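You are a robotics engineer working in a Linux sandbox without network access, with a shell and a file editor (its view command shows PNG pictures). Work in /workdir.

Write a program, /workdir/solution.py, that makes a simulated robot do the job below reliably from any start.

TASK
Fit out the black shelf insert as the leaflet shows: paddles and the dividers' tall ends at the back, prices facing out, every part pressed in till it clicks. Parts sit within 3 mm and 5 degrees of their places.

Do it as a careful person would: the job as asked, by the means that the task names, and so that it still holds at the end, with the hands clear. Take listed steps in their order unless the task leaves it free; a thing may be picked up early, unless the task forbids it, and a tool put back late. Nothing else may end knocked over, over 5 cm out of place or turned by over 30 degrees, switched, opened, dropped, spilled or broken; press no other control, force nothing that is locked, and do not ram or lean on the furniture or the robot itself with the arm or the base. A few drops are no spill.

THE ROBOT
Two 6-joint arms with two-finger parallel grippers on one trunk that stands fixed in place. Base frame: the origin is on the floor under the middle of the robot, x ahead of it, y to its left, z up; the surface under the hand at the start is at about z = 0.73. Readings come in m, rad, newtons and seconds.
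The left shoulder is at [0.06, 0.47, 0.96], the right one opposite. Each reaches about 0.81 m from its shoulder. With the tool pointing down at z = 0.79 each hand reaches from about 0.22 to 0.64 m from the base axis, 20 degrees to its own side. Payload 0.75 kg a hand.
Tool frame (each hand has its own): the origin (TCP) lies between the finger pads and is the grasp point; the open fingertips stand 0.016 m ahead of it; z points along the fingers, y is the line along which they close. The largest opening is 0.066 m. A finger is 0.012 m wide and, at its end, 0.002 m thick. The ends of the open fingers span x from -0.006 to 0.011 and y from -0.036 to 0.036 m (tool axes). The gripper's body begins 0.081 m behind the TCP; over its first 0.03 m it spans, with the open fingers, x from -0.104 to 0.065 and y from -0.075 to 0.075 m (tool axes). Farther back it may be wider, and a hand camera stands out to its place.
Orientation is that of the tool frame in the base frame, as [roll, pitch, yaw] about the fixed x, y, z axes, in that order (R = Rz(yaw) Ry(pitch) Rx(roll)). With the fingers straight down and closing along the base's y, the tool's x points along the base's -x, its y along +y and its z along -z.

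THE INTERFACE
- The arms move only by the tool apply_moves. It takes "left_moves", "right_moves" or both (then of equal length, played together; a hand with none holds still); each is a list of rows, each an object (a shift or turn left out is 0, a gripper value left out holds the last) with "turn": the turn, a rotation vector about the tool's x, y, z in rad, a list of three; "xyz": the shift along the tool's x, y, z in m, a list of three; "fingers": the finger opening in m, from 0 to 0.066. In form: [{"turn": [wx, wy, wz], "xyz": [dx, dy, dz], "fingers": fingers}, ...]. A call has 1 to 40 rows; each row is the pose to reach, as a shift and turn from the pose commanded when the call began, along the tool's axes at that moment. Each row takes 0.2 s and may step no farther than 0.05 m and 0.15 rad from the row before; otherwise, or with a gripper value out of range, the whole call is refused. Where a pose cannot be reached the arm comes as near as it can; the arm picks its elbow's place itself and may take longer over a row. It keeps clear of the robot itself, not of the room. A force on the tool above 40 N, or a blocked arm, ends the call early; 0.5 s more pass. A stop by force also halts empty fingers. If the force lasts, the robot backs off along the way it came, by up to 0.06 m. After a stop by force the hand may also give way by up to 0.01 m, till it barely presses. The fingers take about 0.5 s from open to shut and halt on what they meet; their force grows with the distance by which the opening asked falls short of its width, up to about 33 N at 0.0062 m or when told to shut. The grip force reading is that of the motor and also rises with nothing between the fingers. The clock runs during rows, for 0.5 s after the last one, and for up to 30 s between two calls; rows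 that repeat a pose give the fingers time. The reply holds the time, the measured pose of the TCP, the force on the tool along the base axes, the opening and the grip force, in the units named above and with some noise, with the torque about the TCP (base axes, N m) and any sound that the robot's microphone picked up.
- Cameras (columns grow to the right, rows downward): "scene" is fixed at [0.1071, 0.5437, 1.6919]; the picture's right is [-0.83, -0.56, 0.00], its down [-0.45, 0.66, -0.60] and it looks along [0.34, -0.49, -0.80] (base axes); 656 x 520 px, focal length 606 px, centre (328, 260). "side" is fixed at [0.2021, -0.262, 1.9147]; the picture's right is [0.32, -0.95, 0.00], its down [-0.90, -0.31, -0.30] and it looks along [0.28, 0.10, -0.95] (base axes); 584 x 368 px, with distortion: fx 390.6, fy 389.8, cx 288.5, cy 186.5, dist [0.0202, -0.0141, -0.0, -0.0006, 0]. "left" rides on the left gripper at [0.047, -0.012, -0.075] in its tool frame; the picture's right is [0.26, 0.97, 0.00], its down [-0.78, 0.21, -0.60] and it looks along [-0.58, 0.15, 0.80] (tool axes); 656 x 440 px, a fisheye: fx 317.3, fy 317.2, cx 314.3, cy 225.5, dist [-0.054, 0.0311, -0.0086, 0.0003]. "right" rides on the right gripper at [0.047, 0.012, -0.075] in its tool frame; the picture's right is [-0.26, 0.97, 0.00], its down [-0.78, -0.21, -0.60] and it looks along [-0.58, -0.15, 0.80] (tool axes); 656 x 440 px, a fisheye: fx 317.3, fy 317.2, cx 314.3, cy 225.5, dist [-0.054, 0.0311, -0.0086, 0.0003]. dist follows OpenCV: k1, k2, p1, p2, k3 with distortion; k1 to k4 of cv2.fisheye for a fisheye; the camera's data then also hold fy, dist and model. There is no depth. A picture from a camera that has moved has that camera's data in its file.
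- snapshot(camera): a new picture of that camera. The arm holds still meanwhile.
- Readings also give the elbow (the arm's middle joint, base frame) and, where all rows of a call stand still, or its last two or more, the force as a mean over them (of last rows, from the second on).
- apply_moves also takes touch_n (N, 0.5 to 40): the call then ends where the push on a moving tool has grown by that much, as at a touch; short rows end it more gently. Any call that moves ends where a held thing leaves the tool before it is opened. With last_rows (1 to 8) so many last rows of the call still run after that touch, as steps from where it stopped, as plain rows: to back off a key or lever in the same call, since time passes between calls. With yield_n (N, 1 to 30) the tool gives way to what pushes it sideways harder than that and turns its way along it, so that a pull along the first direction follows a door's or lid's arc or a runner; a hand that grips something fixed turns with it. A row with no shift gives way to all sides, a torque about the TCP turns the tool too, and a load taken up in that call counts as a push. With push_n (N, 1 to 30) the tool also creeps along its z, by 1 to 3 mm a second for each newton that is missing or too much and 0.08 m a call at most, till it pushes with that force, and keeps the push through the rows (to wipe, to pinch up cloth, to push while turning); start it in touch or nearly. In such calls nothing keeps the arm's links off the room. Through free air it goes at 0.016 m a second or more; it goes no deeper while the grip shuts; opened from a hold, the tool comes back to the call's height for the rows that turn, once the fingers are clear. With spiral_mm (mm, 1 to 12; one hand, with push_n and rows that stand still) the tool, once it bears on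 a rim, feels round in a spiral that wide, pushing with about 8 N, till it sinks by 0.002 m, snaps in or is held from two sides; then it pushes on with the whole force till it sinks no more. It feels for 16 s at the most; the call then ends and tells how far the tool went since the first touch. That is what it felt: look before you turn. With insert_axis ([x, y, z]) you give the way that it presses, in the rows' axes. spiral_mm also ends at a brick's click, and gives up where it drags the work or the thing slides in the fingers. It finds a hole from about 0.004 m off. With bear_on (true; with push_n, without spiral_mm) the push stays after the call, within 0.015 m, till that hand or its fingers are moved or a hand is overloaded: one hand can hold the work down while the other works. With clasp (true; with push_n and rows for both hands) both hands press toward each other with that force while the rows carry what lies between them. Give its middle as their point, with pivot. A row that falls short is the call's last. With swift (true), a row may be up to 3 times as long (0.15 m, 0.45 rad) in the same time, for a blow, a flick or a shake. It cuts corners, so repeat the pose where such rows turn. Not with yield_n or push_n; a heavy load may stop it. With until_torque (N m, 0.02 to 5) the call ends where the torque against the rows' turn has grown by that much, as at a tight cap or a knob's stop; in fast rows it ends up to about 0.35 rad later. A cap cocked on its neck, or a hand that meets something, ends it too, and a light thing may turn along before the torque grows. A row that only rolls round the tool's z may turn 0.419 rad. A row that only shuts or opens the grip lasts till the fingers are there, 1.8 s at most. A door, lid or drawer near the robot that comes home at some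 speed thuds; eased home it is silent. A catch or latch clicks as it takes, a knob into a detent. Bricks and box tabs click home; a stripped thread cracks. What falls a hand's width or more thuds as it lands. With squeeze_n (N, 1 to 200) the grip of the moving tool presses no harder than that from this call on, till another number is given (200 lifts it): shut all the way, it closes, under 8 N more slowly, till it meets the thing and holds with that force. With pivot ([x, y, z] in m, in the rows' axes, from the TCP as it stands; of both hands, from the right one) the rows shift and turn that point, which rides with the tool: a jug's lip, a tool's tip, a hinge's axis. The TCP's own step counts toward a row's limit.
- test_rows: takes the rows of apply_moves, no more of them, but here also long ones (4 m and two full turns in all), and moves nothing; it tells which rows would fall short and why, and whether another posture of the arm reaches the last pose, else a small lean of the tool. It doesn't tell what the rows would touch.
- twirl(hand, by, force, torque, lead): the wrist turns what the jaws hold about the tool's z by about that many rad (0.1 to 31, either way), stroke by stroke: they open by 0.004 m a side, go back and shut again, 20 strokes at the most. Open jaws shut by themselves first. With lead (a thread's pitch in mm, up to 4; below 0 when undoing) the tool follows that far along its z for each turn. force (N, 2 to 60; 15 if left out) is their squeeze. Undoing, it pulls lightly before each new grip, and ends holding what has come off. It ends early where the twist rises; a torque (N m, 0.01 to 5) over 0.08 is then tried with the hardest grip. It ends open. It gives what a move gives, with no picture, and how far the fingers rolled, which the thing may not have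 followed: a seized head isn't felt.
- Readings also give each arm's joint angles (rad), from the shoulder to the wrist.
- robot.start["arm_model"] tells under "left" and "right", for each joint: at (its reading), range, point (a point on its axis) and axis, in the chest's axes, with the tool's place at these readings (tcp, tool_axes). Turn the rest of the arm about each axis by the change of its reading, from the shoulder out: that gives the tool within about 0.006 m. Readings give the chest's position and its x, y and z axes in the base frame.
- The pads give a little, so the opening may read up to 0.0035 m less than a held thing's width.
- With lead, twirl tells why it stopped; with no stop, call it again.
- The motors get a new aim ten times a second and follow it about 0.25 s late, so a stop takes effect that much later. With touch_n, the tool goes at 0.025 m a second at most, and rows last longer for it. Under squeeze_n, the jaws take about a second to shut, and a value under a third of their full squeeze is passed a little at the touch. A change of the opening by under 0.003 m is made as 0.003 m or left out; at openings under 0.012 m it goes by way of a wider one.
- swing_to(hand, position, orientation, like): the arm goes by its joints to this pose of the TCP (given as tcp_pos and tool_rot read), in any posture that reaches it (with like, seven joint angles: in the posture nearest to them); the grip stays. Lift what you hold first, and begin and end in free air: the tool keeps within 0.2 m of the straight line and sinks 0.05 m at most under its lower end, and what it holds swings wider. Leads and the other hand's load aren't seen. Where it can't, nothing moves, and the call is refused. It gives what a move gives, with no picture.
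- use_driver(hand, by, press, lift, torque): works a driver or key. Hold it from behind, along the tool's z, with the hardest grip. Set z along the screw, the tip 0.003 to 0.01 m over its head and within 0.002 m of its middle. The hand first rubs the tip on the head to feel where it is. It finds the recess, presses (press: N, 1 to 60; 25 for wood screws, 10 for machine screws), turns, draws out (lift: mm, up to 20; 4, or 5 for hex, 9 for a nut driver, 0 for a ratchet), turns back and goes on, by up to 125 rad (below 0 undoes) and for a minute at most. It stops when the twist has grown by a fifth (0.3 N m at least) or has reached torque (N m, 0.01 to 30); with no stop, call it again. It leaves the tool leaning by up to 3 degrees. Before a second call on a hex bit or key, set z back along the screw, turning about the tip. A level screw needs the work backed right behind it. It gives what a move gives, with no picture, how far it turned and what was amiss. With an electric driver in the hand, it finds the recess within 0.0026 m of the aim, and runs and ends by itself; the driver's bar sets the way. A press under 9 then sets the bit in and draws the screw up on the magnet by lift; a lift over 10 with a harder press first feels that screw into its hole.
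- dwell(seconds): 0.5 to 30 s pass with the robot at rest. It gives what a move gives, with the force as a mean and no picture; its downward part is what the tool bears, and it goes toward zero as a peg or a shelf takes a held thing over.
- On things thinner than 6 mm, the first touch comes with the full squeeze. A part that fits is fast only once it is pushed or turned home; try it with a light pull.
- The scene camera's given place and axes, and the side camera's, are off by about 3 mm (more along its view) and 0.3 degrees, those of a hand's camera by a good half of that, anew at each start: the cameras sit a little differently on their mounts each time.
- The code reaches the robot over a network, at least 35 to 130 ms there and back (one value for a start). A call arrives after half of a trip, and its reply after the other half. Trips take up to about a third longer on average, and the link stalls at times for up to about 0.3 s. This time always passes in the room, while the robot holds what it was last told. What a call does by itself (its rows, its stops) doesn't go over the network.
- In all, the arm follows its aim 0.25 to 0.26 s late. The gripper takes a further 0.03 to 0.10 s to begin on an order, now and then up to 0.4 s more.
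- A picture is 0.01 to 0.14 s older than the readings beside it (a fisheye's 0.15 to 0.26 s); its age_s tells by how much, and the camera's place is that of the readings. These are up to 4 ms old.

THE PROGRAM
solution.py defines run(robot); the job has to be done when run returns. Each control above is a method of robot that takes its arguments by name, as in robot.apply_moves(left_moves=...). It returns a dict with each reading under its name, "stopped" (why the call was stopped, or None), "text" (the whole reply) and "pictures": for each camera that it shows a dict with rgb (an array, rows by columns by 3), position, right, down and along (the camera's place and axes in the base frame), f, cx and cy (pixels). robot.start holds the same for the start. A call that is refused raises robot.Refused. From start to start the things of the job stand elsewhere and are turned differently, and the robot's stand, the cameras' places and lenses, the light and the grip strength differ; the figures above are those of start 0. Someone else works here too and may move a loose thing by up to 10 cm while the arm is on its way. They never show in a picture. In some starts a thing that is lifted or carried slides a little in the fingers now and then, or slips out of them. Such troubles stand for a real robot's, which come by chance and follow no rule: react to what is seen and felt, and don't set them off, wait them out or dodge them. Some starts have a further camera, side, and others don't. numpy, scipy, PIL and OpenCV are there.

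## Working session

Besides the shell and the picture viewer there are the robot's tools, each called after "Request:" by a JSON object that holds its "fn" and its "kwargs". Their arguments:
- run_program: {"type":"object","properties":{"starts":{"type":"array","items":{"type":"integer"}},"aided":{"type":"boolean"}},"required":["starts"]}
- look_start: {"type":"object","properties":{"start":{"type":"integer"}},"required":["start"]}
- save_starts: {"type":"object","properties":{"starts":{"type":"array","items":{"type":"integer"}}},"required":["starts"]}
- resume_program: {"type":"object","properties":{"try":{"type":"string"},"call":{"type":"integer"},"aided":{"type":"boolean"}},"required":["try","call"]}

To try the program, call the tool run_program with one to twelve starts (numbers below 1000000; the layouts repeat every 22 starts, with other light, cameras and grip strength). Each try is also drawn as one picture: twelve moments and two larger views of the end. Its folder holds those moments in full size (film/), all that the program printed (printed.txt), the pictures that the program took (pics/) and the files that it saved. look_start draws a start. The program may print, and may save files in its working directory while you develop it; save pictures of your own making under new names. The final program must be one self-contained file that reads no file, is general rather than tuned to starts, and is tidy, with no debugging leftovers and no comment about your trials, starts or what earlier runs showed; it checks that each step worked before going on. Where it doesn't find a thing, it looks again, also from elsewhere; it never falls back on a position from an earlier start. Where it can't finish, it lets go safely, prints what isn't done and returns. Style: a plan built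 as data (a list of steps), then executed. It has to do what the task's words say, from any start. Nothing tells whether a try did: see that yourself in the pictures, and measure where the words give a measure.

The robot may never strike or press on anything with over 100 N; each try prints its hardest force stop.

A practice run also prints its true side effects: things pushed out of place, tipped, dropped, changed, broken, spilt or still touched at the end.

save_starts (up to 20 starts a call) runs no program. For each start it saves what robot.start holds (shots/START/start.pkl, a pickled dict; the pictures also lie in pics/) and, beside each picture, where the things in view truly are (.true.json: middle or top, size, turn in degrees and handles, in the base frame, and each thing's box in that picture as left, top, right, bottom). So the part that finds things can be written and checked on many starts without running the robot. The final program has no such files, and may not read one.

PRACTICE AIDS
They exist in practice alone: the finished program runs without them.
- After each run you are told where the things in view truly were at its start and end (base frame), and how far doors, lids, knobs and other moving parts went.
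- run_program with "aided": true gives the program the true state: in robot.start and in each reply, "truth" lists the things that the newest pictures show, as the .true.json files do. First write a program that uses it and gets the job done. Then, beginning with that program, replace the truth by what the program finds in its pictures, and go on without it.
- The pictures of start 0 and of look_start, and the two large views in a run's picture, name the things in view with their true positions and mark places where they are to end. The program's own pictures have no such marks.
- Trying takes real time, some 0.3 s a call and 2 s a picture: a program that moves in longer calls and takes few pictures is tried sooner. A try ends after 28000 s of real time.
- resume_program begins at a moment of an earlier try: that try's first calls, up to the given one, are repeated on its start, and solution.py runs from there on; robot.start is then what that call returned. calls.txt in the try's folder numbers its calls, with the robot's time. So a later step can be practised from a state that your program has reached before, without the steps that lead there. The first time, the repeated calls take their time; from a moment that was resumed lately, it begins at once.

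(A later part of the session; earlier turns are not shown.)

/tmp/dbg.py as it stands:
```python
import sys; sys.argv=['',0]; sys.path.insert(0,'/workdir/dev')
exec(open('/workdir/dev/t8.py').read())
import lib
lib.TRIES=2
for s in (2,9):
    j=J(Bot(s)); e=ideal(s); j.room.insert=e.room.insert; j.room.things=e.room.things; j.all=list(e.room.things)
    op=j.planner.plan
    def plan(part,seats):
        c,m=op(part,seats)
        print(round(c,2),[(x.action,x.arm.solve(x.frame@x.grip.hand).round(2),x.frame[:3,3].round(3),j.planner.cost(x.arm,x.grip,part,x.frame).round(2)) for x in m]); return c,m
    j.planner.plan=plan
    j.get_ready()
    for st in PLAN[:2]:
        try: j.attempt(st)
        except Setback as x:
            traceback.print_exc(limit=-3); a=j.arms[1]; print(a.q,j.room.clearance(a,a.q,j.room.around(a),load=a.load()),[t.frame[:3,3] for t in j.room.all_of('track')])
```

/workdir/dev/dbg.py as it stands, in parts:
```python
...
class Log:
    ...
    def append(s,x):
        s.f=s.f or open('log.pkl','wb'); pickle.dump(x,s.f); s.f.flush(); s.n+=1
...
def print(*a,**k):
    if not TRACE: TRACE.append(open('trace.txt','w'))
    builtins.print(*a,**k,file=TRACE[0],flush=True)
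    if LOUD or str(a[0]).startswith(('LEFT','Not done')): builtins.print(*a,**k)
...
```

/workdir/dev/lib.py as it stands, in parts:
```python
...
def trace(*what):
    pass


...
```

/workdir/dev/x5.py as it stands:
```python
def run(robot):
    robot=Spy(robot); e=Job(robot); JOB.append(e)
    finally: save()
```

```bash
cd /workdir/dev; cat src/h_eyes.py src/i_hands.py
```

```text
# ---------------------------------------------------------------- looking around

TABLE_GUESS = 0.73
STOCK = {'rack': 1, 'tag': 3, 'track': 3, 'divider': 4, 'stop': 3}


class Eyes:
    """Moves the hands about and takes pictures; calibrates the arms and finds the things."""

    def __init__(self, robot):
        self.robot = robot
        self.arms = [Arm(robot, name) for name in ('left', 'right')]
        self.room = Room(self.arms)
        self.fixed_cameras = [name for name in ('scene', 'side') if name in robot.start['pictures']]
        self.lenses = {}  # a view from each hand, for what its camera can show
        self.first_views = []  # the pictures taken before anything is touched

    def snap(self, arm, doubt=CAMERA_DOUBT):
        picture = self.robot.snapshot(camera=arm.name)['pictures'][arm.name]
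        if arm.camera is None:
            arm.camera = arm.given_camera = inverse(arm.read_tool) @ picture_frame(picture)
        arm.reading = posture(inverse(arm.shoulder) @ picture_frame(picture) @ inverse(arm.given_camera))
        return View(picture, arm.tool() @ arm.camera, doubt, self.arms, arm)

    def snap_fixed(self):
        pictures = [self.robot.snapshot(camera=name)['pictures'][name] for name in self.fixed_cameras]
        return [View(picture, picture_frame(picture), FIXED_CAMERA_DOUBT, self.arms) for picture in pictures]

    def travel(self, arm, goal, fingers=None):
        if arm.astray:
            arm.swing(arm.q)
        way = self.room.route(arm, goal, max(fingers or 0, arm.gap))
        if way is not None:
            arm.go(*way, fingers)
        return way is not None

    def park(self, arm):
        if length(arm.q - self.room.home(arm)) > 0.1 and not self.travel(arm, self.room.home(arm)):
            raise Setback(f'the {arm.name} arm has no way back')

    def visit(self, arm, points, distance, earlier=(), wander=-0.06):
        """Brings the arm's camera to where it shows these points; tells whether there was such a place."""
        hiding = [thing for thing in self.room.things if thing.kind == 'unseen' or thing.distance(points).min() < MM]
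        return any(self.travel(arm, q, OPEN) for factor in (1, 1.3, 1.8)
                   for q in self.room.vantages(arm, points, factor * distance, self.lenses[arm], earlier, hiding, wander)[:3])

    def find_insert(self):
        """Finds the insert roughly, as a dark rectangle on a light ground."""
        for arm in self.arms:
            arm.swing(self.room.home(arm))
        for arm in self.arms:
            arm.go([arm.q], FAST, OPEN)
            self.lenses[arm] = self.snap(arm, UNCALIBRATED_DOUBT)
        size = SHAPES['insert'].high - SHAPES['insert'].low
        cell, height = 0.004, TABLE_GUESS + INSERT_HEIGHT * MM
        ground = np.stack(np.meshgrid(np.arange(0.25, 0.9, cell), np.arange(-0.55, 0.55, cell), height, indexing='ij'), -1)[:, :, 0]
        patch = np.stack(np.meshgrid(*[np.arange(-50, 51) * cell] * 2, 0, indexing='ij'), -1)[:, :, 0]
        for look in (self.snap_fixed, self.sweep_hands):
            total, weight = 0, 0
            for view in look():
                shown = view.shows(ground.reshape(-1, 3)).reshape(ground.shape[:2])
                light = sample(view.image, view.project(ground)).max(2)
                if shown.sum() > 100:
                    dark = np.clip(6 * (0.75 - light / np.percentile(light[shown], 80)), -1, 1)
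                    total, weight = total + dark * shown, weight + shown
            dark, best = np.float32(total / np.maximum(weight, 1)), (1.0, None)
            for yaw in np.arange(-44, 45, 2) * DEG:
                beyond = (np.abs(patch @ rot(Z, yaw)) - size / 2)[..., :2].max(2)
                inner, rim = beyond < 0, (beyond > 0) & (beyond < 0.035)
                scores = cv2.filter2D(dark, -1, inner / inner.sum() - rim / rim.sum(), borderType=cv2.BORDER_CONSTANT)
                middle = ground[np.unravel_index(scores.argmax(), scores.shape)]
                if scores.max() > best[0]:
                    best = scores.max(), pose(rot(Z, yaw), middle) @ shift(-SHAPES['insert'].middle * [1, 1, 0])
            if best[1] is not None:
                self.room.insert = Thing('insert', best[1])
                self.room.things = [self.room.insert]
                print(best)
                return
        raise Setback('the insert is not to be seen')

    def sweep_hands(self):
        """Pictures of the table from high up, for as long as nothing on it is known."""
        views = []
        for arm in self.arms:
            for y, yaw in ((0.3, 0.0), (0.15, 0.6), (0.15, -0.6)):
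                arm.slide(pose(rot(Z, yaw) @ DOWN, [0.36, y * arm.side, 1.05]), 0.15)
                views.append(self.snap(arm, UNCALIBRATED_DOUBT))
            arm.go([self.room.home(arm)], 0.15)
        return views

    def unseen_things(self, centre=None, radius=1.0):
        """Stand-ins for loose parts that may lie around there, and for the leaflet until it has been found."""
        room = self.room
        layer = Shape([box((-radius / MM, radius / MM), (-radius / MM, radius / MM), (0, 62))], step=500)
        unseen = [Thing('unseen', shift(np.r_[(room.insert.middle if centre is None else centre)[:2], room.table]), layer)]
        if not room.all_of('leaflet'):
            behind = Shape([prism(Y, (-380, 380), [(70, 0), (400, 0), (400, 290), (215, 290)])], step=500)
            unseen.append(Thing('unseen', room.insert.frame, behind))
        return unseen

    @contextlib.contextmanager
    def wary(self, centre=None, radius=1.0):
        """For a while, the arms keep clear of the things that may lie unseen."""
        things = self.room.things
        self.room.things = things + self.unseen_things(centre, radius)
        try:
            yield
        finally:
            self.room.things = things

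    def calibrate(self):
        """Finds each arm's joint offsets, and its camera's and shoulder's true place, from views of the insert."""
        self.find_insert()
        room, insert = self.room, self.room.insert
        room.things = [insert] + self.unseen_things()
        points = moved(insert.frame, insert.shape.points[::25])
        shots = []
        for arm in self.arms:
            for _ in range(14):
                own = [view for owner, _, view, _ in shots if owner is arm]
                if len(own) == 8:
                    break
                if self.visit(arm, points, 0.19, own[-2:], wander=0.12):
                    view = self.snap(arm, UNCALIBRATED_DOUBT)
                    if match_insert(view, insert, 44 if len(own) < 3 else 20):
                        shots.append((arm, arm.reading, view, inverse(insert.frame) @ view.frame))
                        self.fit_arms(shots)
            self.park(arm)
        misses = self.fit_arms(shots) if shots else []
        shots = [shot for shot, miss in zip(shots, misses) if miss < 2.5]
        print(np.round(misses,1), [(a.offset*1e3).round() for a in self.arms], insert.frame[:3,3], to_twist(insert.frame)[2])
        if any(sum(shot[0] is arm for shot in shots) < 5 for arm in self.arms):
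            raise Setback('the views of the insert do not agree')
        self.fit_arms(shots)
        room.things = [insert, Thing('brackets', insert.frame)]
        for _, _, view, camera in shots:
            view.frame = insert.frame @ camera
        self.first_views = [view for _, _, view, _ in shots]

    def survey(self, arm, points, distance, most):
        """Pictures from this arm until nearly all the points are shown three times."""
        views = []
        for _ in range(most):
            shown = sum((view.shows(points) & (length(points - view.frame[:3, 3]) < 1.7 * distance) for view in views),
                        np.zeros(len(points)))
            if (shown >= 3).mean() > 0.95 or not self.visit(arm, points, distance, views):
                break
            views.append(self.snap(arm))
        self.park(arm)
        return views

    def look_over(self, centre, radius):
        """Pictures of the table around this point, from both hands and the fixed cameras."""
        room, insert = self.room, self.room.insert
        step = min(0.03, radius / 6)
        ground = np.stack(np.meshgrid(np.arange(-0.3, 0.23, step), np.arange(-0.55, 0.56, step), 0), -1).reshape(-1, 3)
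        wanted = (ground[:, X] < -0.11) | (np.abs(ground[:, Y]) > 0.12) if radius > 0.5 else ground[:, X] < 1
        ground = moved(insert.frame, ground[wanted])
        ground = ground[length((ground - centre)[:, :2]) < radius]
        views = []
        for arm in self.arms:
            self.park(arm)
        with self.wary(centre, radius):
            for arm in self.arms:
                own = ground[arm.side * (ground[:, Y] - insert.frame[Y, 3]) > -0.04]
                if len(own) > 0.2 * len(ground):
                    views += self.survey(arm, own, 0.24, 13 if radius > 0.5 else 6)
        views += self.snap_fixed()
        for view in views[-len(self.fixed_cameras):]:
            pin(view, insert, room.things)
        return views

    def note_leaflet(self, views):
        if not self.room.all_of('leaflet'):
            self.room.things += filter(None, [find_leaflet(views, self.room.insert, self.room.table)])

    def missing(self):
        """How many loose things have not been found."""
        return sum(count - len(self.room.all_of(kind)) for kind, count in STOCK.items())

    def take_stock(self, centre=None, radius=1.0, earlier=()):
        """Finds the loose things anew, around this point or on the whole table."""
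        room = self.room
        centre = room.insert.middle if centre is None else centre
        views = self.look_over(centre, radius)
        self.note_leaflet(views + list(earlier))
        doubted = [thing for thing in room.things if thing.kind in STOCK and not thing.seated
                   and length((thing.middle - centre)[:2]) < radius and not room.holder(thing)]
        room.things = [thing for thing in room.things if thing not in doubted or still_there(thing, views, room.things)]
        low, high = (np.clip(centre[:2] + way * (radius + 0.03), *(room.insert.frame[:2, 3] + TABLE_EDGES)) for way in (-1, 1))
        sweep = Sweep(views, low, high, room.table)
        for kind, count in STOCK.items():
            known = [thing for thing in room.things if thing.kind != 'brackets']
            for rack in room.all_of('rack') * (kind == 'tag'):
                room.things += [tag for tag in racked_tags(rack, views, known)
                                if tag.colour not in [other.colour for other in room.things]]
            if len(room.all_of(kind)) < count:
                known = [thing for thing in room.things if thing.kind != 'brackets']
                room.things += detect(kind, count - len(room.all_of(kind)), sweep, views + list(earlier), known)
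            for tag in room.all_of(kind) * (kind == 'tag'):
                if not tag.seated and not room.holder(tag) and length((tag.middle - centre)[:2]) < radius:
                    face_label(tag, views, room.things)
        trace('stock', room.things, views)
        return views

    def fit_arms(self, shots):
        """Makes the arms' models agree with the cameras' poses seen from the insert; returns each shot's miss."""
        insert, start = self.room.insert, self.room.insert.frame
        doubts = np.r_[np.tile([0.02] * 3 + [0.06] * 3 + [0.003] * 3 + [0.003] * 3 + [0.004] * 3 + [0.002] * 3, 2), [0.05] * 4]
        whiten = [np.linalg.cholesky(np.linalg.inv(np.linalg.inv(view.certainty) + np.diag((0.6 * CAMERA_DOUBT) ** 2))).T
                  for _, _, view, _ in shots]

        def apply(values):
            values = values * doubts
            for arm, own in zip(self.arms, values[:36].reshape(2, 18)):
                arm.offset = own[:6]
                arm.camera = arm.given_camera @ from_twist(own[6:12])
                arm.base = arm.shoulder @ from_twist(own[12:])
            insert.frame = shift(values[36:39]) @ start @ pose(rot(Z, values[39]))
            cameras = np.array([arm.tool(reading + arm.offset) @ arm.camera for arm, reading, _, _ in shots])
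            twists = to_twist(inverse(insert.frame @ np.array([shot[3] for shot in shots])) @ cameras)
            return (np.array(whiten) @ twists[..., None])[..., 0]

        fit = least_squares(lambda values: np.r_[apply(values).ravel(), values], np.zeros(40), loss='soft_l1', f_scale=2)
        return np.sqrt((apply(fit.x) ** 2).mean(1))


def match_insert(view, insert, reach):
    """Finds the view's pose from the insert, which may show this many pixels from where it is expected."""
    edges = view.edges(insert, most=300)
    if len(edges.points) < 100:
        return False
    image = cv2.GaussianBlur(view.image.mean(2), (0, 0), 1.5)
    slopes = np.dstack([cv2.Sobel(image, cv2.CV_32F, *order) / 8 * (view.sight == FREE_SIGHT) for order in ((1, 0), (0, 1))])
    steps = np.arange(-reach, reach + 1, 2)
    shifts = np.stack(np.meshgrid(steps, steps), -1).reshape(-1, 1, 2)
    middle, best = edges.pixels.mean(0), (-np.inf, None)
    for turn, scale in itertools.product(np.linspace(-0.08, 0.08, 5) * reach / 44, (0.96, 1, 1.04)):
        pixels = (edges.pixels - middle) @ rot(Z, turn)[:2, :2] * scale + middle + shifts
        rises = (sample(slopes, pixels, cv2.INTER_NEAREST) * edges.normals).sum(2) * np.sign(edges.contrast)
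        scores = np.tanh(rises / 4).sum(1)
        if scores.max() > best[0]:
            best = scores.max(), pixels[scores.argmax()]
    local = moved(inverse(view.frame) @ insert.frame, edges.points)
    twist = least_squares(lambda t: np.r_[(view.lens(moved(from_twist(t), local)) - best[1]).ravel(), 100 * t[:3], 1000 * t[3:]],
                          np.zeros(6)).x
    view.frame = view.frame @ inverse(from_twist(twist))
    (view.frame, told), = align(Thing('insert', insert.frame), [view], [], insert.frame, [1e-6] * 6, reaches=(6, 6, 4, 3, 3, 2, 2))
    view.certainty = view.certainty + told
    share = agreement(insert, [view], [])[0]
    print('insert',round(share,2),end='; ')
    return share > 0.5
# ---------------------------------------------------------------- taking, setting down and handing over

RESTING_DOUBT = [0.02, 0.02, 0.1, 0.006, 0.006, 0.0013]
HELD_DOUBT = [0.02, 0.06, 0.02, 0.003, 0.0012, 0.003]


def outline(thing):
    return moved(thing.frame, thing.shape.points[::len(thing.shape.points) // 50])


def fit_in_views(part, views, others, frame, doubt, changes):
    """Fits the part from where it is thought to be and from the best of these changes; returns each view's agreement.

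    The pose is given as the last view has it.
    """
    start, cameras, results = part.frame, [view.frame for view in views], []
    for guess in [start] + search(part, views, others, changes, 0.001, 3):
        part.frame = guess
        fitted = align(part, views, others, frame, doubt, start)
        for view, (camera, _) in zip(views, fitted):
            view.frame = camera
        shares, counts = np.array([agreement(part, [view], others) for view in views]).T
        surprise = length(to_twist(inverse(frame) @ part.frame @ inverse(start) @ frame) / doubt)
        merit = np.average(shares, weights=counts + 1) - min(surprise, 3) * 3 / (counts.sum() + 30)
        results.append((merit, cameras[-1] @ inverse(views[-1].frame) @ part.frame, np.where(counts > 30, shares, np.nan)))
        for view, camera in zip(views, cameras):
            view.frame = camera
    trace('guesses', start, results)
    _, part.frame, shares = max(results, key=lambda result: result[0])
    return shares


class Hands(Eyes):
    """The moves that a planner's chain is made of. Each checks its outcome and raises a Setback if it failed."""

    def __init__(self, robot):
        super().__init__(robot)
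        self.planner = Planner(self.room)

    def reach(self, arm, tool, fingers=None):
        goal = arm.solve(tool)
        if joint_room(goal) < -0.03 or not self.travel(arm, goal, fingers):
            raise Setback(f'the {arm.name} arm finds no way there')

    def refit(self, part, views, expected):
        """Corrects a lying part's pose by these views."""
        part.frame = expected
        frame = level_at(part)
        shares = fit_in_views(part, views, self.room.things, frame, RESTING_DOUBT,
                              changes_about(frame, yaw=(9 * DEG, DEG), x=(0.012, 0.0012), y=(0.012, 0.0012)))
        trace('refit', part, views, expected, self.room.things, shares)
        if (shares < 0.33).any():
            part.frame = expected
            raise Lost(part)

    def measure_held(self, arm, views):
        """Finds where the held part sits in the fingers."""
        held, tool = arm.held, arm.tool()
        before, frame = tool @ held.place, tool @ shift(PAD)
        held.part.frame = before
        shares = fit_in_views(held.part, views, self.room.things, frame, HELD_DOUBT,
                              changes_about(frame, pitch=(24 * DEG, 1.5 * DEG), x=(0.015, 0.0015), z=(0.015, 0.0015)))
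        trace('held', held.part, views, before, self.room.things, shares)
        place = inverse(tool) @ held.part.frame
        arm.held = held._replace(place=place)
        distance, angle = apart(held.grip.hand @ shift(PAD), inverse(place) @ shift(PAD))
        if distance > 0.005 or angle > 6 * DEG:
            arm.held = Held(held.part, held.grip._replace(hand=inverse(place)), place)
            raise Setback(f'the {held.part.kind} sits otherwise in the fingers than planned')

    def take(self, part, move):
        arm, grip = move.arm, move.grip
        self.park(self.room.other(arm))
        expected, views = settled(part, self.room.table), []
        last_view = self.lenses[arm].placed(backed_off(part.frame @ grip.hand, APPROACH) @ arm.camera)
        if self.visit(arm, outline(part), 0.16, [last_view]):
            views.append(self.snap(arm, 1.5 * CAMERA_DOUBT))
            self.refit(part, views, expected)
        self.reach(arm, backed_off(part.frame @ grip.hand, APPROACH), opening(grip.width))
        self.refit(part, views + [self.snap(arm)], expected)
        if np.isinf(self.planner.cost(arm, grip, part, self.planner.grounded(part), slack=0.0015)):
            raise Setback(f'the {part.kind} lies otherwise than planned')
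        self.close_on(arm, part, grip)
        arm.slide(backed_off(arm.tool(), APPROACH), 0.04)
        self.measure_held(arm, [self.snap(arm)])

    def close_on(self, arm, part, grip, in_air=False):
        tool = part.frame @ grip.hand
        arm.slide(backed_off(tool, 0.018, in_air))
        arm.slide(tool, 0.03, free=False)
        miss = to_twist(inverse(tool) @ arm.tool())[3:]
        trace('close', arm, tool)
        if length(miss) > 0.005:
            raise Lost(part)
        arm.grip(0)
        trace('shut', arm, tool)
        if not arm.grasps(grip.width):
            raise Lost(part)
        arm.held = Held(part, grip, shift(miss * [-1, 0, -1]) @ inverse(grip.hand))

    def let_go(self, arm, spread=0.016, in_air=False):
        held, arm.held = arm.held, None
        arm.grip(opening(held.grip.width, spread))
        arm.slide(backed_off(arm.tool(), APPROACH, in_air), 0.04)

    def put(self, part, move):
        arm = move.arm
        self.park(self.room.other(arm))
        self.reach(arm, shift(0.03 * UP) @ move.frame @ inverse(arm.held.place))
        self.measure_held(arm, [self.snap(arm)])
        tool = move.frame @ inverse(arm.held.place)
        arm.slide(shift(0.008 * UP) @ tool)
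        arm.slide(shift(-0.004 * UP) @ tool, 0.02, free=False)
        arm.relax()
        trace('put', arm, tool)
        part.frame = shift((part.frame - move.frame)[:3, 3]) @ move.frame
        self.let_go(arm)

    def put_away(self, arm):
        """Sets the held part down wherever it can."""
        part, move = arm.held.part, self.planner.way_down(arm)
        if move is None:
            raise Setback(f'there is no place to set the {part.kind} down')
        with self.planner.trying(arm, move.frame @ move.grip.hand):
            self.put(part, move)

    def hold_out(self, part, move):
        self.park(self.room.other(move.arm))
        self.reach(move.arm, move.frame @ inverse(move.arm.held.place))

    def take_over(self, part, move):
        arm, grip, giver = move.arm, move.grip, self.room.other(move.arm)
        views = [self.snap(giver, 1.5 * CAMERA_DOUBT)]
        if self.visit(arm, outline(part), 0.16):
            views.append(self.snap(arm, 1.5 * CAMERA_DOUBT))
            self.measure_held(giver, views)
        self.reach(arm, backed_off(part.frame @ grip.hand, APPROACH, True), opening(grip.width))
        self.measure_held(giver, views + [self.snap(arm)])
        self.close_on(arm, part, grip, in_air=True)
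        self.let_go(giver, in_air=True)
        views = [self.snap(giver, 1.5 * CAMERA_DOUBT), self.snap(arm)]
        self.park(giver)
        self.measure_held(arm, views)
```

```bash
cd /workdir/dev; cat src/j_fit.py src/k_job.py
```

```text
# ---------------------------------------------------------------- pressing in

PRESS_FORCES = (14, 22, 29, 35)
HOVER = 0.012
PROUD = 0.0018  # how high a part stands in its seat until it clicks
SEATED_DOUBT = [0.02, 0.02, 0.02, 0.0015, 0.0015, 0.0015]

# Where shut fingertips may bear on a part that stands or lies, each with the axis of the narrow edge there, if any.
TOPS = {'track': [((-10, 0, 6), None), ((10, 0, 6), None)], 'divider': [((0, 0, 60), X), ((-15, 0, 60), X)],
        'stop': [((0, 0, 51), Y)], 'tag': [((0, 0, 38), Y)]}
FLANKS = {'track': [((44, 0, 26), Z), ((-40, 0, 3), X)], 'divider': [((0, 0, 25), None), ((-35, 0, 22), None), ((40, 0, 25), None)],
          'stop': [((0, 0, 22), None)], 'tag': [((0, 0, 19), None)]}


def seat_miss(part, seat):
    """How far the part's foot is beside its seat, and how high above it, at its worst corner."""
    foot = part.shape.corners[part.shape.corners[:, Z] < 1e-6]
    offsets = moved(inverse(seat) @ part.frame, foot) - foot
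    return np.abs(offsets[:, :2]).max(), offsets[:, Z].max()


class Fitter(Hands):
    """The moves at the insert, and those made with shut fingertips."""

    def pinned_views(self, arms):
        views = [self.snap(arm, 1.5 * CAMERA_DOUBT) for arm in arms]
        for view in views:
            pin(view, self.room.insert, self.room.things)
        return views

    def fit(self, part, move):
        """Lowers the held part into its seat and presses it till it clicks, through the grip or else with the fingertips."""
        arm, seat, watcher = move.arm, move.frame, self.room.other(move.arm)
        self.park(watcher)
        self.reach(arm, shift(0.03 * UP) @ seat @ inverse(arm.held.place))
        self.visit(watcher, outline(Thing(part.kind, shift(HOVER * UP) @ seat)), 0.19, self.pinned_views([arm]))
        self.measure_held(arm, self.pinned_views([watcher, arm]))
        self.listen()
        for _ in range(4):
            self.lower(arm, seat)
            tips_clear = moved(inverse(seat) @ arm.tool(), hand_skin(arm.gap))[:, Z].min() > 0.007
            central = length(moved(inverse(arm.held.place), PAD)[:2]) < 0.032
            if seat_miss(part, seat)[1] < 0.0045 and tips_clear and central:
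                self.press(arm, PRESS_FORCES[:2])
            if self.clicked():
                break
            self.measure_held(arm, self.pinned_views([watcher, arm]))
            beside, above = seat_miss(part, seat)
            trace('down', beside, above)
            if beside < 0.002 and above < 0.0048:
                break
            arm.slide(shift(0.012 * UP) @ arm.tool(), 0.03)
        else:
            raise Setback(f'the {part.kind} does not go into its seat')
        self.let_go(arm, NARROW_SPREAD)
        self.check_seat(part, seat, self.pinned_views([watcher, arm]))

    def listen(self):
        for arm in self.arms:
            arm.clicked = False

    def clicked(self):
        """Whether there was a click since the listening began."""
        return any(arm.clicked for arm in self.arms)

    def lower(self, arm, seat):
        """Lines the held part up just over the ribs, and lets it down."""
        part, bias = arm.held.part, np.zeros(3)

        def tool(height):
            return shift(height * UP + bias) @ seat @ inverse(arm.held.place)

        for attempt in range(4):
            arm.slide(tool(HOVER + 0.01))
            arm.slide(tool(HOVER - 0.002), 0.03)
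            if attempt == 0:
                self.measure_held(arm, self.pinned_views([self.room.other(arm), arm]))
            trace('hover', seat_miss(part, seat), (part.frame - seat)[:3, 3])
            if seat_miss(part, seat)[0] < 0.0011:
                break
            bias = bias - 0.4 * (attempt > 0) * (part.frame - seat)[:3, 3] * [1, 1, 0]
        arm.slide(tool(-0.003), 0.02, free=False)
        trace('lowered', seat_miss(part, seat), (part.frame - seat)[:3, 3])

    def press(self, arm, forces):
        """Presses ever harder till there is a click or the arm's force limit is met, then lets up."""
        with contextlib.suppress(Setback):
            for force in forces:
                if not self.clicked():
                    arm.press(force)
                    trace('press %d' % force, arm)
        arm.relax()

    def check_seat(self, part, seat, views):
        """Notes the part as seated if it has clicked and the pictures show it in its place."""
        clicked = self.clicked()
        before = part.frame = shift((not clicked) * PROUD * UP) @ seat
        shares = fit_in_views(part, views, self.room.things, seat, SEATED_DOUBT,
                              changes_about(seat, yaw=(4 * DEG, DEG), x=(0.006, 0.0015), y=(0.006, 0.0015), z=(0.006, 0.003)))
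        trace('seat', part, views, before, self.room.things, shares)
        beside, above = seat_miss(part, seat)
        if not (shares > 0.3).any() and not clicked:
            raise Lost(part)
        part.seated = clicked and beside < 0.003 and above < 0.004
        if part.seated:
            part.frame = seat

    def touches(self, part, ways):
        """Arms and tool poses, best first, whose shut fingertips bear on the part and can move along these shifts."""
        room, found = self.room, []
        turns = np.array([rot(Z, azimuth * DEG) @ rot(X, lean * DEG) @ rot(Y, tip * DEG) @ DOWN
                          for azimuth in range(0, 360, 10) for lean in range(-48, 49, 8) for tip in range(-48, 49, 12)])
        for rank, (point, edge) in enumerate((TOPS if part.frame[Z, Z] > 0.7 else FLANKS)[part.kind]):
            above = moved(part.frame, np.array(point) * MM) + 0.1 * UP
            top = above - part.cast(above, -UP[None])[0][0] * UP
            usable = turns if edge is None else turns[(np.abs(turns[:, Z, X]) < 0.1) & (np.abs(turns[:, :, X] @ part.frame[:3, edge]) < 0.8)]
            tips = hand_skin(0)[hand_skin(0)[:, Z] > FINGERTIP[Z] - 1e-4] @ np.swapaxes(usable, 1, 2)
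            low = tips[..., Z] < tips[..., Z].min(1, keepdims=True) + 1e-4
            tools = pose(usable, top - (tips * low[..., None]).sum(1) / low.sum(1)[:, None])
            for arm in self.arms:
                qs = arm.solve(shift(np.array(ways))[:, None] @ tools)
                costs = strain(joint_room(qs).min(0) - 0.02) + 2 * (1 + tools[:, Z, Z]) + 0.4 * rank
                costs += self.planner.grudge(arm, tools)
                found += [(costs[i], arm, tools[i], qs[:, i]) for i in np.nonzero(np.isfinite(costs))[0]]
        others = [thing for thing in room.things if thing is not part]
        for _, arm, tool, qs in sorted(found, key=lambda option: option[0])[:300]:
            if (room.clearance(arm, qs, others, 0.0).min() > 0.002
                    and room.clearance(arm, arm.solve(shift(0.004 * UP) @ tool), [part], 0.0)[0] > 0.001):
                yield arm, tool

    def bring_fingertips(self, part, ways):
        """Brings a hand's shut fingertips over the part; returns the arm and the tool's pose on the part."""
        for arm, tool in itertools.islice(self.touches(part, ways), 3):
            self.park(self.room.other(arm))
            if self.travel(arm, arm.solve(shift(0.03 * UP) @ tool), 0.0):
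                return arm, inverse(part.frame) @ tool
        raise Setback(f'no fingertip reaches the {part.kind}')

    def press_home(self, part, seat):
        """Presses a part that stands in its seat with the shut fingertips."""
        part.frame = seat
        arm, hand = self.bring_fingertips(part, [0.03 * UP, 0.002 * UP])
        watcher = self.room.other(arm)
        with self.planner.trying(arm, seat @ hand):
            self.visit(watcher, outline(part), 0.19)
            self.check_seat(part, seat, self.pinned_views([watcher]))
            if seat_miss(part, seat)[0] > 0.0035:
                raise Setback(f'the {part.kind} is not in its seat')
            arm.slide(shift(0.012 * UP) @ seat @ hand)
            arm.slide(shift(-0.002 * UP) @ seat @ hand, 0.02, free=False)
            trace('poke', arm, seat @ hand)
            self.press(arm, PRESS_FORCES)
            arm.slide(shift(0.03 * UP) @ arm.tool(), 0.04)
            self.check_seat(part, seat, self.pinned_views([watcher]))
            if not part.seated:
                raise Setback(f'the {part.kind} has not clicked in')

    def drag(self, part):
        """Draws a part that no grip reaches toward the nearer shoulder and into the open, with the fingertips on top."""
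        room = self.room
        others = [thing for thing in room.things if thing is not part]

        def gaps(way):
            points = outline(part) + np.linspace(0, 1, 6)[:, None, None] * way + 0.004 * UP
            inside = (points[..., :2] - room.insert.frame[:2, 3] - TABLE_EDGES[:, None, None]) * np.array([1, -1])[:, None, None, None]
            return np.min([thing.distance(points, 0.08).min(1) for thing in others] + [inside.min((0, 2, 3)) - 0.02], 0)

        def cost(way):
            reach = min(length((part.middle + way - arm.base[:3, 3])[:2]) for arm in self.arms)
            return 20 * max(reach - 0.55, 0) + 1.5 * np.exp(-gaps(way)[-1] / 0.03)

        ways = [rot(Z, turn * DEG)[:, X] * far for turn in range(0, 360, 20) for far in (0.04, 0.08)]
        ways = [way for way in ways if gaps(way).min() > min(gaps(way)[0], 0.005) - 0.002]
        for way in sorted(ways, key=cost)[:8]:
            path = [0.03 * UP, 0 * UP, way / 2, way, way + 0.03 * UP]
            if next(self.touches(part, path), None):
                arm, hand = self.bring_fingertips(part, path)
                tool = shift(-0.008 * UP) @ part.frame @ hand
                arm.slide(tool, 0.03, free=False)
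                arm.slide(shift(way) @ tool, 0.03, free=False)
                trace('drag', arm, shift(way) @ tool)
                arm.slide(shift(0.04 * UP) @ arm.tool(), 0.04)
                part.frame = shift(way) @ part.frame
                return
        raise Setback(f'the {part.kind} lies out of reach')
# ---------------------------------------------------------------- the job

TRIES = 16


class Job(Fitter):
    """The steps of the plan. Each may be run again from whatever state a failed try has left."""

    def __init__(self, robot):
        super().__init__(robot)
        self.tag_colours = {}
        self.losses = self.presses = 0

    def find_parts(self):
        """Looks over the table, up to three times while something is missing."""
        for _ in range(3):
            self.first_views += self.take_stock(earlier=self.first_views)
            if not self.missing():
                break

    def read_leaflet(self):
        """Reads the tags' colours; where that fails, looks at the leaflet from elsewhere for the next try."""
        room = self.room
        points = moved(room.insert.frame, box((0.15, 0.2), np.arange(-0.2, 0.21, 0.04), (0.03, 0.09)))
        for leaflet in room.all_of('leaflet'):
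            order = read_tag_order(leaflet, best_views(leaflet, self.first_views, room.things, 5), room.things)
            if order:
                self.tag_colours, self.first_views = dict(zip(LANES, order)), []
                return
            room.things.remove(leaflet)
        with self.wary():
            self.first_views = [view for arm in self.arms for view in self.survey(arm, points, 0.25, 4)]
        self.note_leaflet(self.first_views)
        raise Setback('the leaflet cannot be read')

    def candidates(self, kind, lane):
        colour = self.tag_colours[lane] if kind == 'tag' else None
        parts = [part for part in self.room.all_of(kind) if not part.seated and part.colour == colour]
        return [part for part in parts if self.room.holder(part)] or parts

    def install(self, kind, x, y):
        """Brings a part of this kind to its seat, which is given in mm in the insert's frame, and presses it in."""
        turns = (0, np.pi) if kind == 'stop' else (0,)
        seats = [self.room.insert.frame @ pose(rot(Z, turn), [x * MM, y * MM, 0]) for turn in turns]
        if not self.candidates(kind, y):
            self.take_stock()
        parts = self.candidates(kind, y)
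        if not parts:
            raise Setback(f'no {kind} is to be seen')
        for part, seat in itertools.product(parts, seats):
            if self.presses < 3 and not self.room.holder(part) and np.less(seat_miss(part, seat), (0.003, 0.005)).all():
                self.presses += 1
                return self.press_home(part, seat)
        (cost, moves), part = min(((self.planner.plan(part, seats), part) for part in parts), key=lambda option: option[0][0])
        trace('plan', kind, y, cost, [(m.action, m.arm.name, round(m.grip.width * 1e3)) for m in moves])
        self.presses = 0
        if not moves:
            holder = self.room.holder(part)
            self.put_away(holder) if holder else self.drag(part)
            raise Lost(part)
        for move in moves:
            trace('move', move.action)
            with self.planner.trying(move.arm, move.frame @ move.grip.hand):
                getattr(self, move.action)(part, move)
        if not part.seated:
            self.press_home(part, moves[-1].frame)

    def clear_hands(self):
        for arm in self.arms:
            if arm.held:
                self.put_away(arm)
            self.park(arm)

    def recover(self, setback):
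        """Frees the hands from what they touch, and looks for a part that has gone astray."""
        room = self.room
        lost = setback.part if isinstance(setback, Lost) and not room.holder(setback.part) else None
        for arm in self.arms:
            if arm.held:
                arm.grip(0)
                if not arm.grasps(arm.held.grip.width):
                    lost, arm.held = arm.held.part, None
        for arm in self.arms:
            if room.insert and room.clearance(arm, arm.q, room.around(arm), load=arm.load())[0] < 0.01:
                if not arm.held:
                    arm.grip(opening(arm.gap, 0.008))
                arm.go(room.way_out(arm), 0.04, free=False)
            if arm.astray:
                arm.swing(arm.q)
        if lost in room.things:
            missing, self.losses = self.missing(), self.losses + 1
            try:
                for arm in self.arms:
                    self.park(arm)
            finally:
                room.things.remove(lost)
            if self.losses % 4:
                self.take_stock(lost.middle, 0.17)
            if self.missing() > missing:
                self.take_stock()

    def persist(self, step):
        """Tries a step again and again, recovering in between; tells whether it worked."""
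        self.planner.failures, self.losses, self.presses, setback = [], 0, 0, None
        self.listen()
        for _ in range(TRIES):
            try:
                if setback:
                    self.recover(setback)
                step.action(self, *step.arguments)
                return True
            except (Setback, self.robot.Refused) as trouble:
                print(f'Setback: {trouble}')
                setback = trouble
        return False


Step = namedtuple('Step', 'name action arguments', defaults=[()])

# The leaflet's order of kinds; within a kind, the seats that are hardest to reach come first.
SEATS = ([('track', 0, y) for y in (0, -70, 70)] + [('divider', 0, y) for y in (35, 105, -35, -105)]
         + [('stop', STOP_ROW, y) for y in (70, 0, -70)] + [('tag', TAG_ROW, y) for y in (-70, 0, 70)])
PLAN = [Step('find the insert and calibrate the arms on it', Job.calibrate),
        Step('find the parts', Job.find_parts),
        Step('read the leaflet', Job.read_leaflet),
        *[Step(f'fit the {kind} {y} mm left of the middle', Job.install, (kind, x, y)) for kind, x, y in SEATS],
        Step('draw the hands back', Job.clear_hands)]


def carry_out(job, plan):
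    """Runs the steps in their order and returns those that are not done; the last one is run in any case."""
    for i, step in enumerate(plan):
        if not job.persist(step):
            return plan[i:-1] + ([] if job.room.insert is None or job.persist(plan[-1]) else plan[-1:])
    return []


def run(robot):
    left = carry_out(Job(robot), PLAN)
    for step in left:
        print(f'Not done: {step.name}')
    if not left:
        print('All parts have clicked into their seats.')
```

```bash
cd /workdir/dev; cat st3.py; cat dbg.py; cat x5.py; cat mk.py; cat ed.py; ls ../runs | tail -40
```

```text
import sys,re,glob,numpy as np,collections
np.set_printoptions(precision=1,suppress=True,linewidth=200)
D=collections.defaultdict(list)
nums=lambda s:[float(x) for x in re.findall(r'-?\d+\.?\d*',s)]
for r in sys.argv[1:]:
  for f in glob.glob('/workdir/runs/%s_*/trace.txt'%r):
    for l in open(f):
        m=re.match(r"== (\w+) (-?\d+) \S+ (\S+)",l)
        if m: key=m[1],int(m[2])
        if l.startswith('  hover'): h=nums(l)
        if l.startswith('  lowered'): w=nums(l); D[key].append(h[2:]+w[2:]+[w[1]])
for k in D:
    v=np.array(D[k]); d=v[:,3:5]-v[:,:2]
    print('%-16s'%(k,),len(v),'hover',v[:,:3].mean(0),'drift',d.mean(0),'sd',d.std(0),'end z',np.sort(v[:,6]))
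import pickle,time,base64,re
np.set_printoptions(precision=3,suppress=True,linewidth=200)
def pack(v): return dict({k:x for k,x in v.__dict__.items() if k not in('image','fields','rgb','sight')},jpg=cv2.imencode('.png',v.rgb)[1],sightmm=cv2.imencode('.png',v.sight)[1])
def mm(x): return (np.asarray(x)*1e3).round(1)
class Log:
    n=0; f=None
    def __len__(s): return s.n
    def append(s,x):
        s.f=s.f or open('log.pkl','wb'); pickle.dump(x,s.f); s.f.flush(); s.n+=1
LOG=Log(); SPY=[]
import builtins
TRACE=[]
def print(*a,**k):
    if not TRACE: TRACE.append(open('trace.txt','w'))
    builtins.print(*a,**k,file=TRACE[0],flush=True)
    if LOUD or str(a[0]).startswith(('LEFT','Not done')): builtins.print(*a,**k)
LOUD=False
class Spy:
    def __init__(s,r): s.r=r; s.start=r.start; s.Refused=r.Refused; s.n=0; s.loud=False; s.clock=0; SPY.append(s)
    def __getattr__(s,k):
        def f(**a):
            rep=getattr(s.r,k)(**a); s.n+=1; s.clock=rep.get('clock',s.clock)
            extra=[l for l in rep['text'].splitlines() if not re.match(r'(left_|right_|clock|chest|\w+ joints allow)',l)]
            if k!='snapshot' and (s.loud or rep.get('stopped') or 'sound' in rep['text']): print('   >',s.n,k,extra,[x for x in rep if not re.match('left|right|chest|clock|text|pictures|stopped|truth',x)])
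            return rep
        return f
def show(arm,tag,want=None):
    print(tag,arm.name[0],'gap',mm(arm.gap),'F',arm.force,('pos',mm(arm.tool()[:3,3])) if want is None else 'err %s %s'%(mm(arm.tool()[:3,3]-want[:3,3]),mm(to_twist(inverse(want)@arm.tool())[:3])))
def trace(tag,*a):
    if tag=='guesses': return
    if isinstance(a[0],Arm): show(a[0],' '+tag,*a[1:])
    elif isinstance(a[0],Thing):
        part,views,before,others,shares=a
        print('  #%d'%len(LOG),tag,part.kind,mm(to_twist(inverse(before)@part.frame)),shares.round(2))
        LOG.append(dict(tag=tag,kind=part.kind,frame=part.frame,before=before,views=[pack(v) for v in views],others=[(t.kind,t.frame) for t in others if t is not part and t.kind in SHAPES],call=SPY[0].n))
    elif tag=='stock':
        print('  #%d'%len(LOG),tag,' '.join('%s%s(%.3f,%.3f,%.3f t%d)'%(t.colour or '',t.kind[:3],*t.middle,np.degrees(np.arccos(min(t.frame[2,2],1)))) for t in a[0][2:] if not t.seated))
        LOG.append(dict(tag=tag,things=[(t.kind,t.frame,t.colour,t.seated) for t in a[0]],views=[pack(v) for v in a[1]],call=SPY[0].n))
    elif tag in('plan','move'):
        if tag=='plan': a=[a[0],a[1],'%.1f'%a[2],''.join({'take':n[0].upper()+str(w),'put':'_','hold_out':'^','take_over':n[0].upper()+str(w),'fit':'.'}[m] for m,n,w in a[3]) or 'DRAG']
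        print('==' if tag=='plan' else '-',*a,'call',SPY[0].n,'t',SPY[0].clock,'cpu %d'%time.process_time())
        if tag=='plan' and JOB: checkpoint()
    else: print(' ',tag,*[mm(x) for x in a])
JOB=[]; CHECK={}
def checkpoint():
    e=JOB[0]; T=e.room.things
    CHECK[SPY[0].n]=pickle.dumps(dict(things=[(t.kind,t.frame,t.colour,t.seated) for t in T],tags=e.tag_colours,
        arms=[dict({k:v for k,v in a.__dict__.items() if k not in('robot','lag','held')},lag=a.lag.__dict__,held=a.held and (T.index(a.held.part),tuple(a.held.grip),a.held.place)) for a in e.arms]))
def save():
    if JOB: pickle.dump(dict(check=CHECK,lenses=[{k:v for k,v in l.__dict__.items() if k not in('image','fields')} for l in JOB[0].lenses.values()]),open('check.pkl','wb'))
def revive(e,run,call):
    C=pickle.load(open(f'/workdir/runs/{run}/check.pkl','rb')); d=pickle.loads(C['check'][call]); T=[]
    for k,f,c,s in d['things']: t=Thing(k,f); t.colour,t.seated=c,s; T.append(t)
    e.room.things=T; e.room.insert=T[0]; e.tag_colours=d['tags']
    for a,k,l in zip(e.arms,d['arms'],C['lenses']):
        a.lag.__dict__.update(k.pop('lag')); h=k.pop('held'); a.__dict__.update(k); a.held=h and Held(T[h[0]],Grip(*h[1]),h[2])
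        v=View.__new__(View); v.__dict__.update(l); v.sight=v.sight if v.sight.dtype==np.uint16 else np.uint16(np.round(v.sight*1e3)); e.lenses[a]=v
def run(robot):
    robot=Spy(robot); e=Job(robot); JOB.append(e)
    finally: save()
import glob,sys,os
os.chdir('/workdir/dev')
parts=[open(f).read().strip('\n') for f in sorted(glob.glob('src/*.py'))]
src='\n\n\n'.join(parts)+'\n'
open('lib.py','w').write(src)
for f in sys.argv[1:]: src+='\n\n'+open(f).read()
open('/workdir/solution.py','w').write(src)
print(len(src.splitlines()),'lines')
def sub(p,*pairs):
    p='/workdir/dev/src/'+p; s=open(p).read()
    for a,b in pairs:
        assert a in s,(p,a)
        s=s.replace(a,b)
    open(p,'w').write(s)
def cut(p,a,b,new):
    p='/workdir/dev/src/'+p; s=open(p).read(); i=s.index(a); j=s.index(b,i) if b else len(s); open(p,'w').write(s[:i]+new+s[j:])
002_start1
004_start0
005_start0
006_start0
007_start1
007_start2
007_start3
008_start3
009_start4
009_start5
010_start6
011_start1
011_start11
011_start16
011_start5
012_start1
013_start1
014_start1
015_start1
015_start11
015_start16
015_start5
016_start16
017_start24
017_start28
018_start22
018_start25
018_start26
018_start28
018_start31
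018_start34
019_start26
```

```bash
cd /workdir/dev; OMP_NUM_THREADS=1 python3 st3.py 015 018 | head -120
```

```text
('track', 0)     7 hover [0.1 0.3 9.5] drift [0.4 0.3] sd [0.5 0.6] end z [1.2 1.3 1.4 1.5 1.9 3.6 6.3]
('track', -70)   16 hover [ 0.2 -0.1  9.8] drift [1.  1.1] sd [0.9 0.7] end z [0.8 0.8 1.1 1.4 1.4 1.7 2.1 2.7 3.4 4.7 5.  5.2 5.3 5.8 6.1 6.2]
('track', 70)    6 hover [-0.4  0.2  9.2] drift [ 0.8 -0.6] sd [0.2 0.6] end z [0.  1.3 1.3 1.6 1.7 1.8]
('divider', 35)  10 hover [-0.1 -0.1 10.3] drift [ 0.6 -0.6] sd [0.6 0.9] end z [0.3 1.6 1.9 2.  2.2 2.8 4.8 5.3 6.1 6.2]
('divider', 105) 9 hover [-0.3  0.   9.2] drift [ 0.6 -1.1] sd [0.7 1. ] end z [0.8 1.4 2.  2.1 2.1 4.3 5.3 5.6 6.1]
('divider', -35) 8 hover [-0.2 -0.2  9.4] drift [0.9 1.2] sd [0.7 1. ] end z [-0.5  2.1  2.4  2.5  2.8  3.1  7.   7.9]
('divider', -105) 5 hover [-0.4 -0.1  9.6] drift [1.  0.7] sd [0.4 1.1] end z [0.9 1.  1.7 1.9 2.1]
('stop', 70)     5 hover [-0.1  0.2 10.8] drift [ 0.7 -0.6] sd [0.4 0.5] end z [0.6 1.3 1.7 2.7 4.5]
('stop', 0)      5 hover [-0.2 -0.1  9.9] drift [0.8 0.7] sd [0.1 0.9] end z [1.1 1.1 1.8 2.4 3.7]
('stop', -70)    9 hover [-0.1  0.2 10.1] drift [1.4 0.3] sd [0.8 0.7] end z [0.3 1.2 1.3 1.3 1.4 1.5 2.5 4.1 5.2]
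('tag', -70)     5 hover [-0.  -0.1 10.6] drift [0.6 0.7] sd [1.  0.7] end z [1.5 1.8 1.9 2.  3.4]
('tag', 0)       5 hover [-0.3 -0.1 10.2] drift [ 0.7 -0.5] sd [0.6 0.7] end z [0.6 1.6 1.8 2.9 4.2]
('tag', 70)      5 hover [-0.1 -0.3 10.1] drift [ 0.2 -0.3] sd [0.4 0.8] end z [0.4 1.1 1.8 1.9 4.3]
```

```bash
cd /workdir/dev; cat > st4.py <<'E'
import sys,re,glob,numpy as np,collections
np.set_printoptions(precision=1,suppress=True,linewidth=200)
nums=lambda s:[float(x) for x in re.findall(r'-?\d+\.?\d*',s)]
R=[]
for r in sys.argv[1:]:
  for f in sorted(glob.glob('/workdir/runs/%s_*/trace.txt'%r)):
    for l in open(f):
        m=re.match(r"== (\w+) (-?\d+) \S+ (\S+)",l)
        if m: key=m[1],int(m[2]); arm=re.findall('[LR]\d+',m[3])[-1:] or arm
        if l.startswith('  hover'): h=nums(l)
        if l.startswith('  lowered'):
            w=nums(l); side=1 if arm[0][0]=='L' else -1
            x={'track':.59,'divider':.59,'stop':.5,'tag':.469}[key[0]]
            u=np.array([x-.06,-.02+key[1]/1e3-side*.47]); u/=np.linalg.norm(u); t=np.array([-u[1],u[0]])*side
            R.append([key[0],np.dot(h[2:4],u),np.dot(h[2:4],t),np.dot(w[2:4],u),np.dot(w[2:4],t),w[4],w[1],f.split('/')[3],arm[0],key[1]])
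for k in ('track','divider','stop','tag'):
    for name,sel in (('in',lambda r:r[6]<4.4),('rib',lambda r:r[6]>=4.4)):
        v=np.array([r[1:7] for r in R if r[0]==k and sel(r)])
        if len(v): print(k,name,len(v),'hover r,t',v[:,:2].mean(0),'end r,t',v[:,2:4].mean(0),'sd',v[:,2:4].std(0),'z',v[:,4:].mean(0))
for r in R:
    if r[6]>=4.4: print(r[0],np.array(r[1:7]),r[7:])
E
python3 st4.py 015 017 018
```

```text
track in 23 hover r,t [-0.1 -0. ] end r,t [0.7 0.1] sd [0.5 0.4] z [1.3 1.6]
track rib 9 hover r,t [0.4 0.3] end r,t [ 1.9 -0.5] sd [0.7 0.6] z [4.7 5.4]
divider in 26 hover r,t [-0.2 -0.1] end r,t [ 0.7 -0.4] sd [0.5 0.4] z [1.6 1.9]
divider rib 10 hover r,t [ 0.1 -0. ] end r,t [ 1.9 -0.6] sd [0.8 0.4] z [5.2 5.9]
stop in 20 hover r,t [-0.1 -0.2] end r,t [0.8 0.3] sd [0.5 0.4] z [1.6 1.7]
stop rib 3 hover r,t [ 0.1 -0.3] end r,t [2.8 0.2] sd [0.9 0.6] z [4.6 4.7]
tag in 18 hover r,t [-0.1 -0.1] end r,t [ 0.6 -0.1] sd [0.5 0.4] z [1.9 2. ]
track [ 1.6  2.1  0.9 -0.6  3.8  4.4] ['017_start24', 'R38', -70]
divider [ 1.1  0.   1.2 -0.6  4.1  4.9] ['017_start24', 'R4', -35]
stop [-0.2 -0.6  2.8  0.6  4.2  4.4] ['017_start24', 'R58', 0]
track [-0.1 -0.4  1.9 -0.1  5.5  6.2] ['018_start22', 'R38', -70]
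track [ 0.6  0.8  1.9 -1.2  4.5  5. ] ['018_start22', 'R38', -70]
track [ 0.9 -0.7  2.  -1.5  5.3  5.8] ['018_start22', 'R38', -70]
track [ 0.7 -0.1  1.8 -0.9  4.5  5.3] ['018_start22', 'R38', -70]
divider [-0.6 -0.4  1.9 -0.9  5.1  5.6] ['018_start22', 'L4', 105]
track [0.6 0.4 3.3 0.3 5.1 6.1] ['018_start25', 'R38', -70]
track [-0.3 -0.1  1.1 -0.1  3.8  4.7] ['018_start25', 'R38', -70]
track [-0.7  0.6  2.3 -0.2  4.2  5.2] ['018_start25', 'R38', -70]
stop [ 0.3 -0.6  1.8 -0.7  4.4  4.5] ['018_start25', 'L58', 70]
divider [-0.3  0.4  2.2 -1.2  5.3  6.1] ['018_start26', 'L4', 105]
divider [-0.3 -0.1  1.8 -1.1  4.7  5.3] ['018_start26', 'L4', 105]
stop [0.4 0.2 3.9 0.6 5.1 5.2] ['018_start28', 'R58', -70]
track [ 0.3 -0.2  1.7 -0.6  5.8  6.3] ['018_start31', 'R40', 0]
divider [-0.3  0.   3.3 -0.3  6.9  7.9] ['018_start31', 'R4', -35]
divider [-0.2 -0.1  1.  -0.1  4.2  4.8] ['018_start34', 'L4', 35]
divider [ 1.2 -0.3  1.6 -0.1  5.5  6.2] ['018_start34', 'L4', 35]
divider [-0.5 -0.2  1.1 -0.2  4.5  5.3] ['018_start34', 'L4', 35]
divider [ 0.1 -0.2  2.  -0.6  5.2  6.1] ['018_start34', 'L4', 35]
divider [ 0.6  0.4  3.2 -1.   6.2  7. ] ['018_start34', 'R4', -35]/workdir/dev/st4.py:9: SyntaxWarning: invalid escape sequence '\d'
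  if m: key=m[1],int(m[2]); arm=re.findall('[LR]\d+',m[3])[-1:] or arm
```

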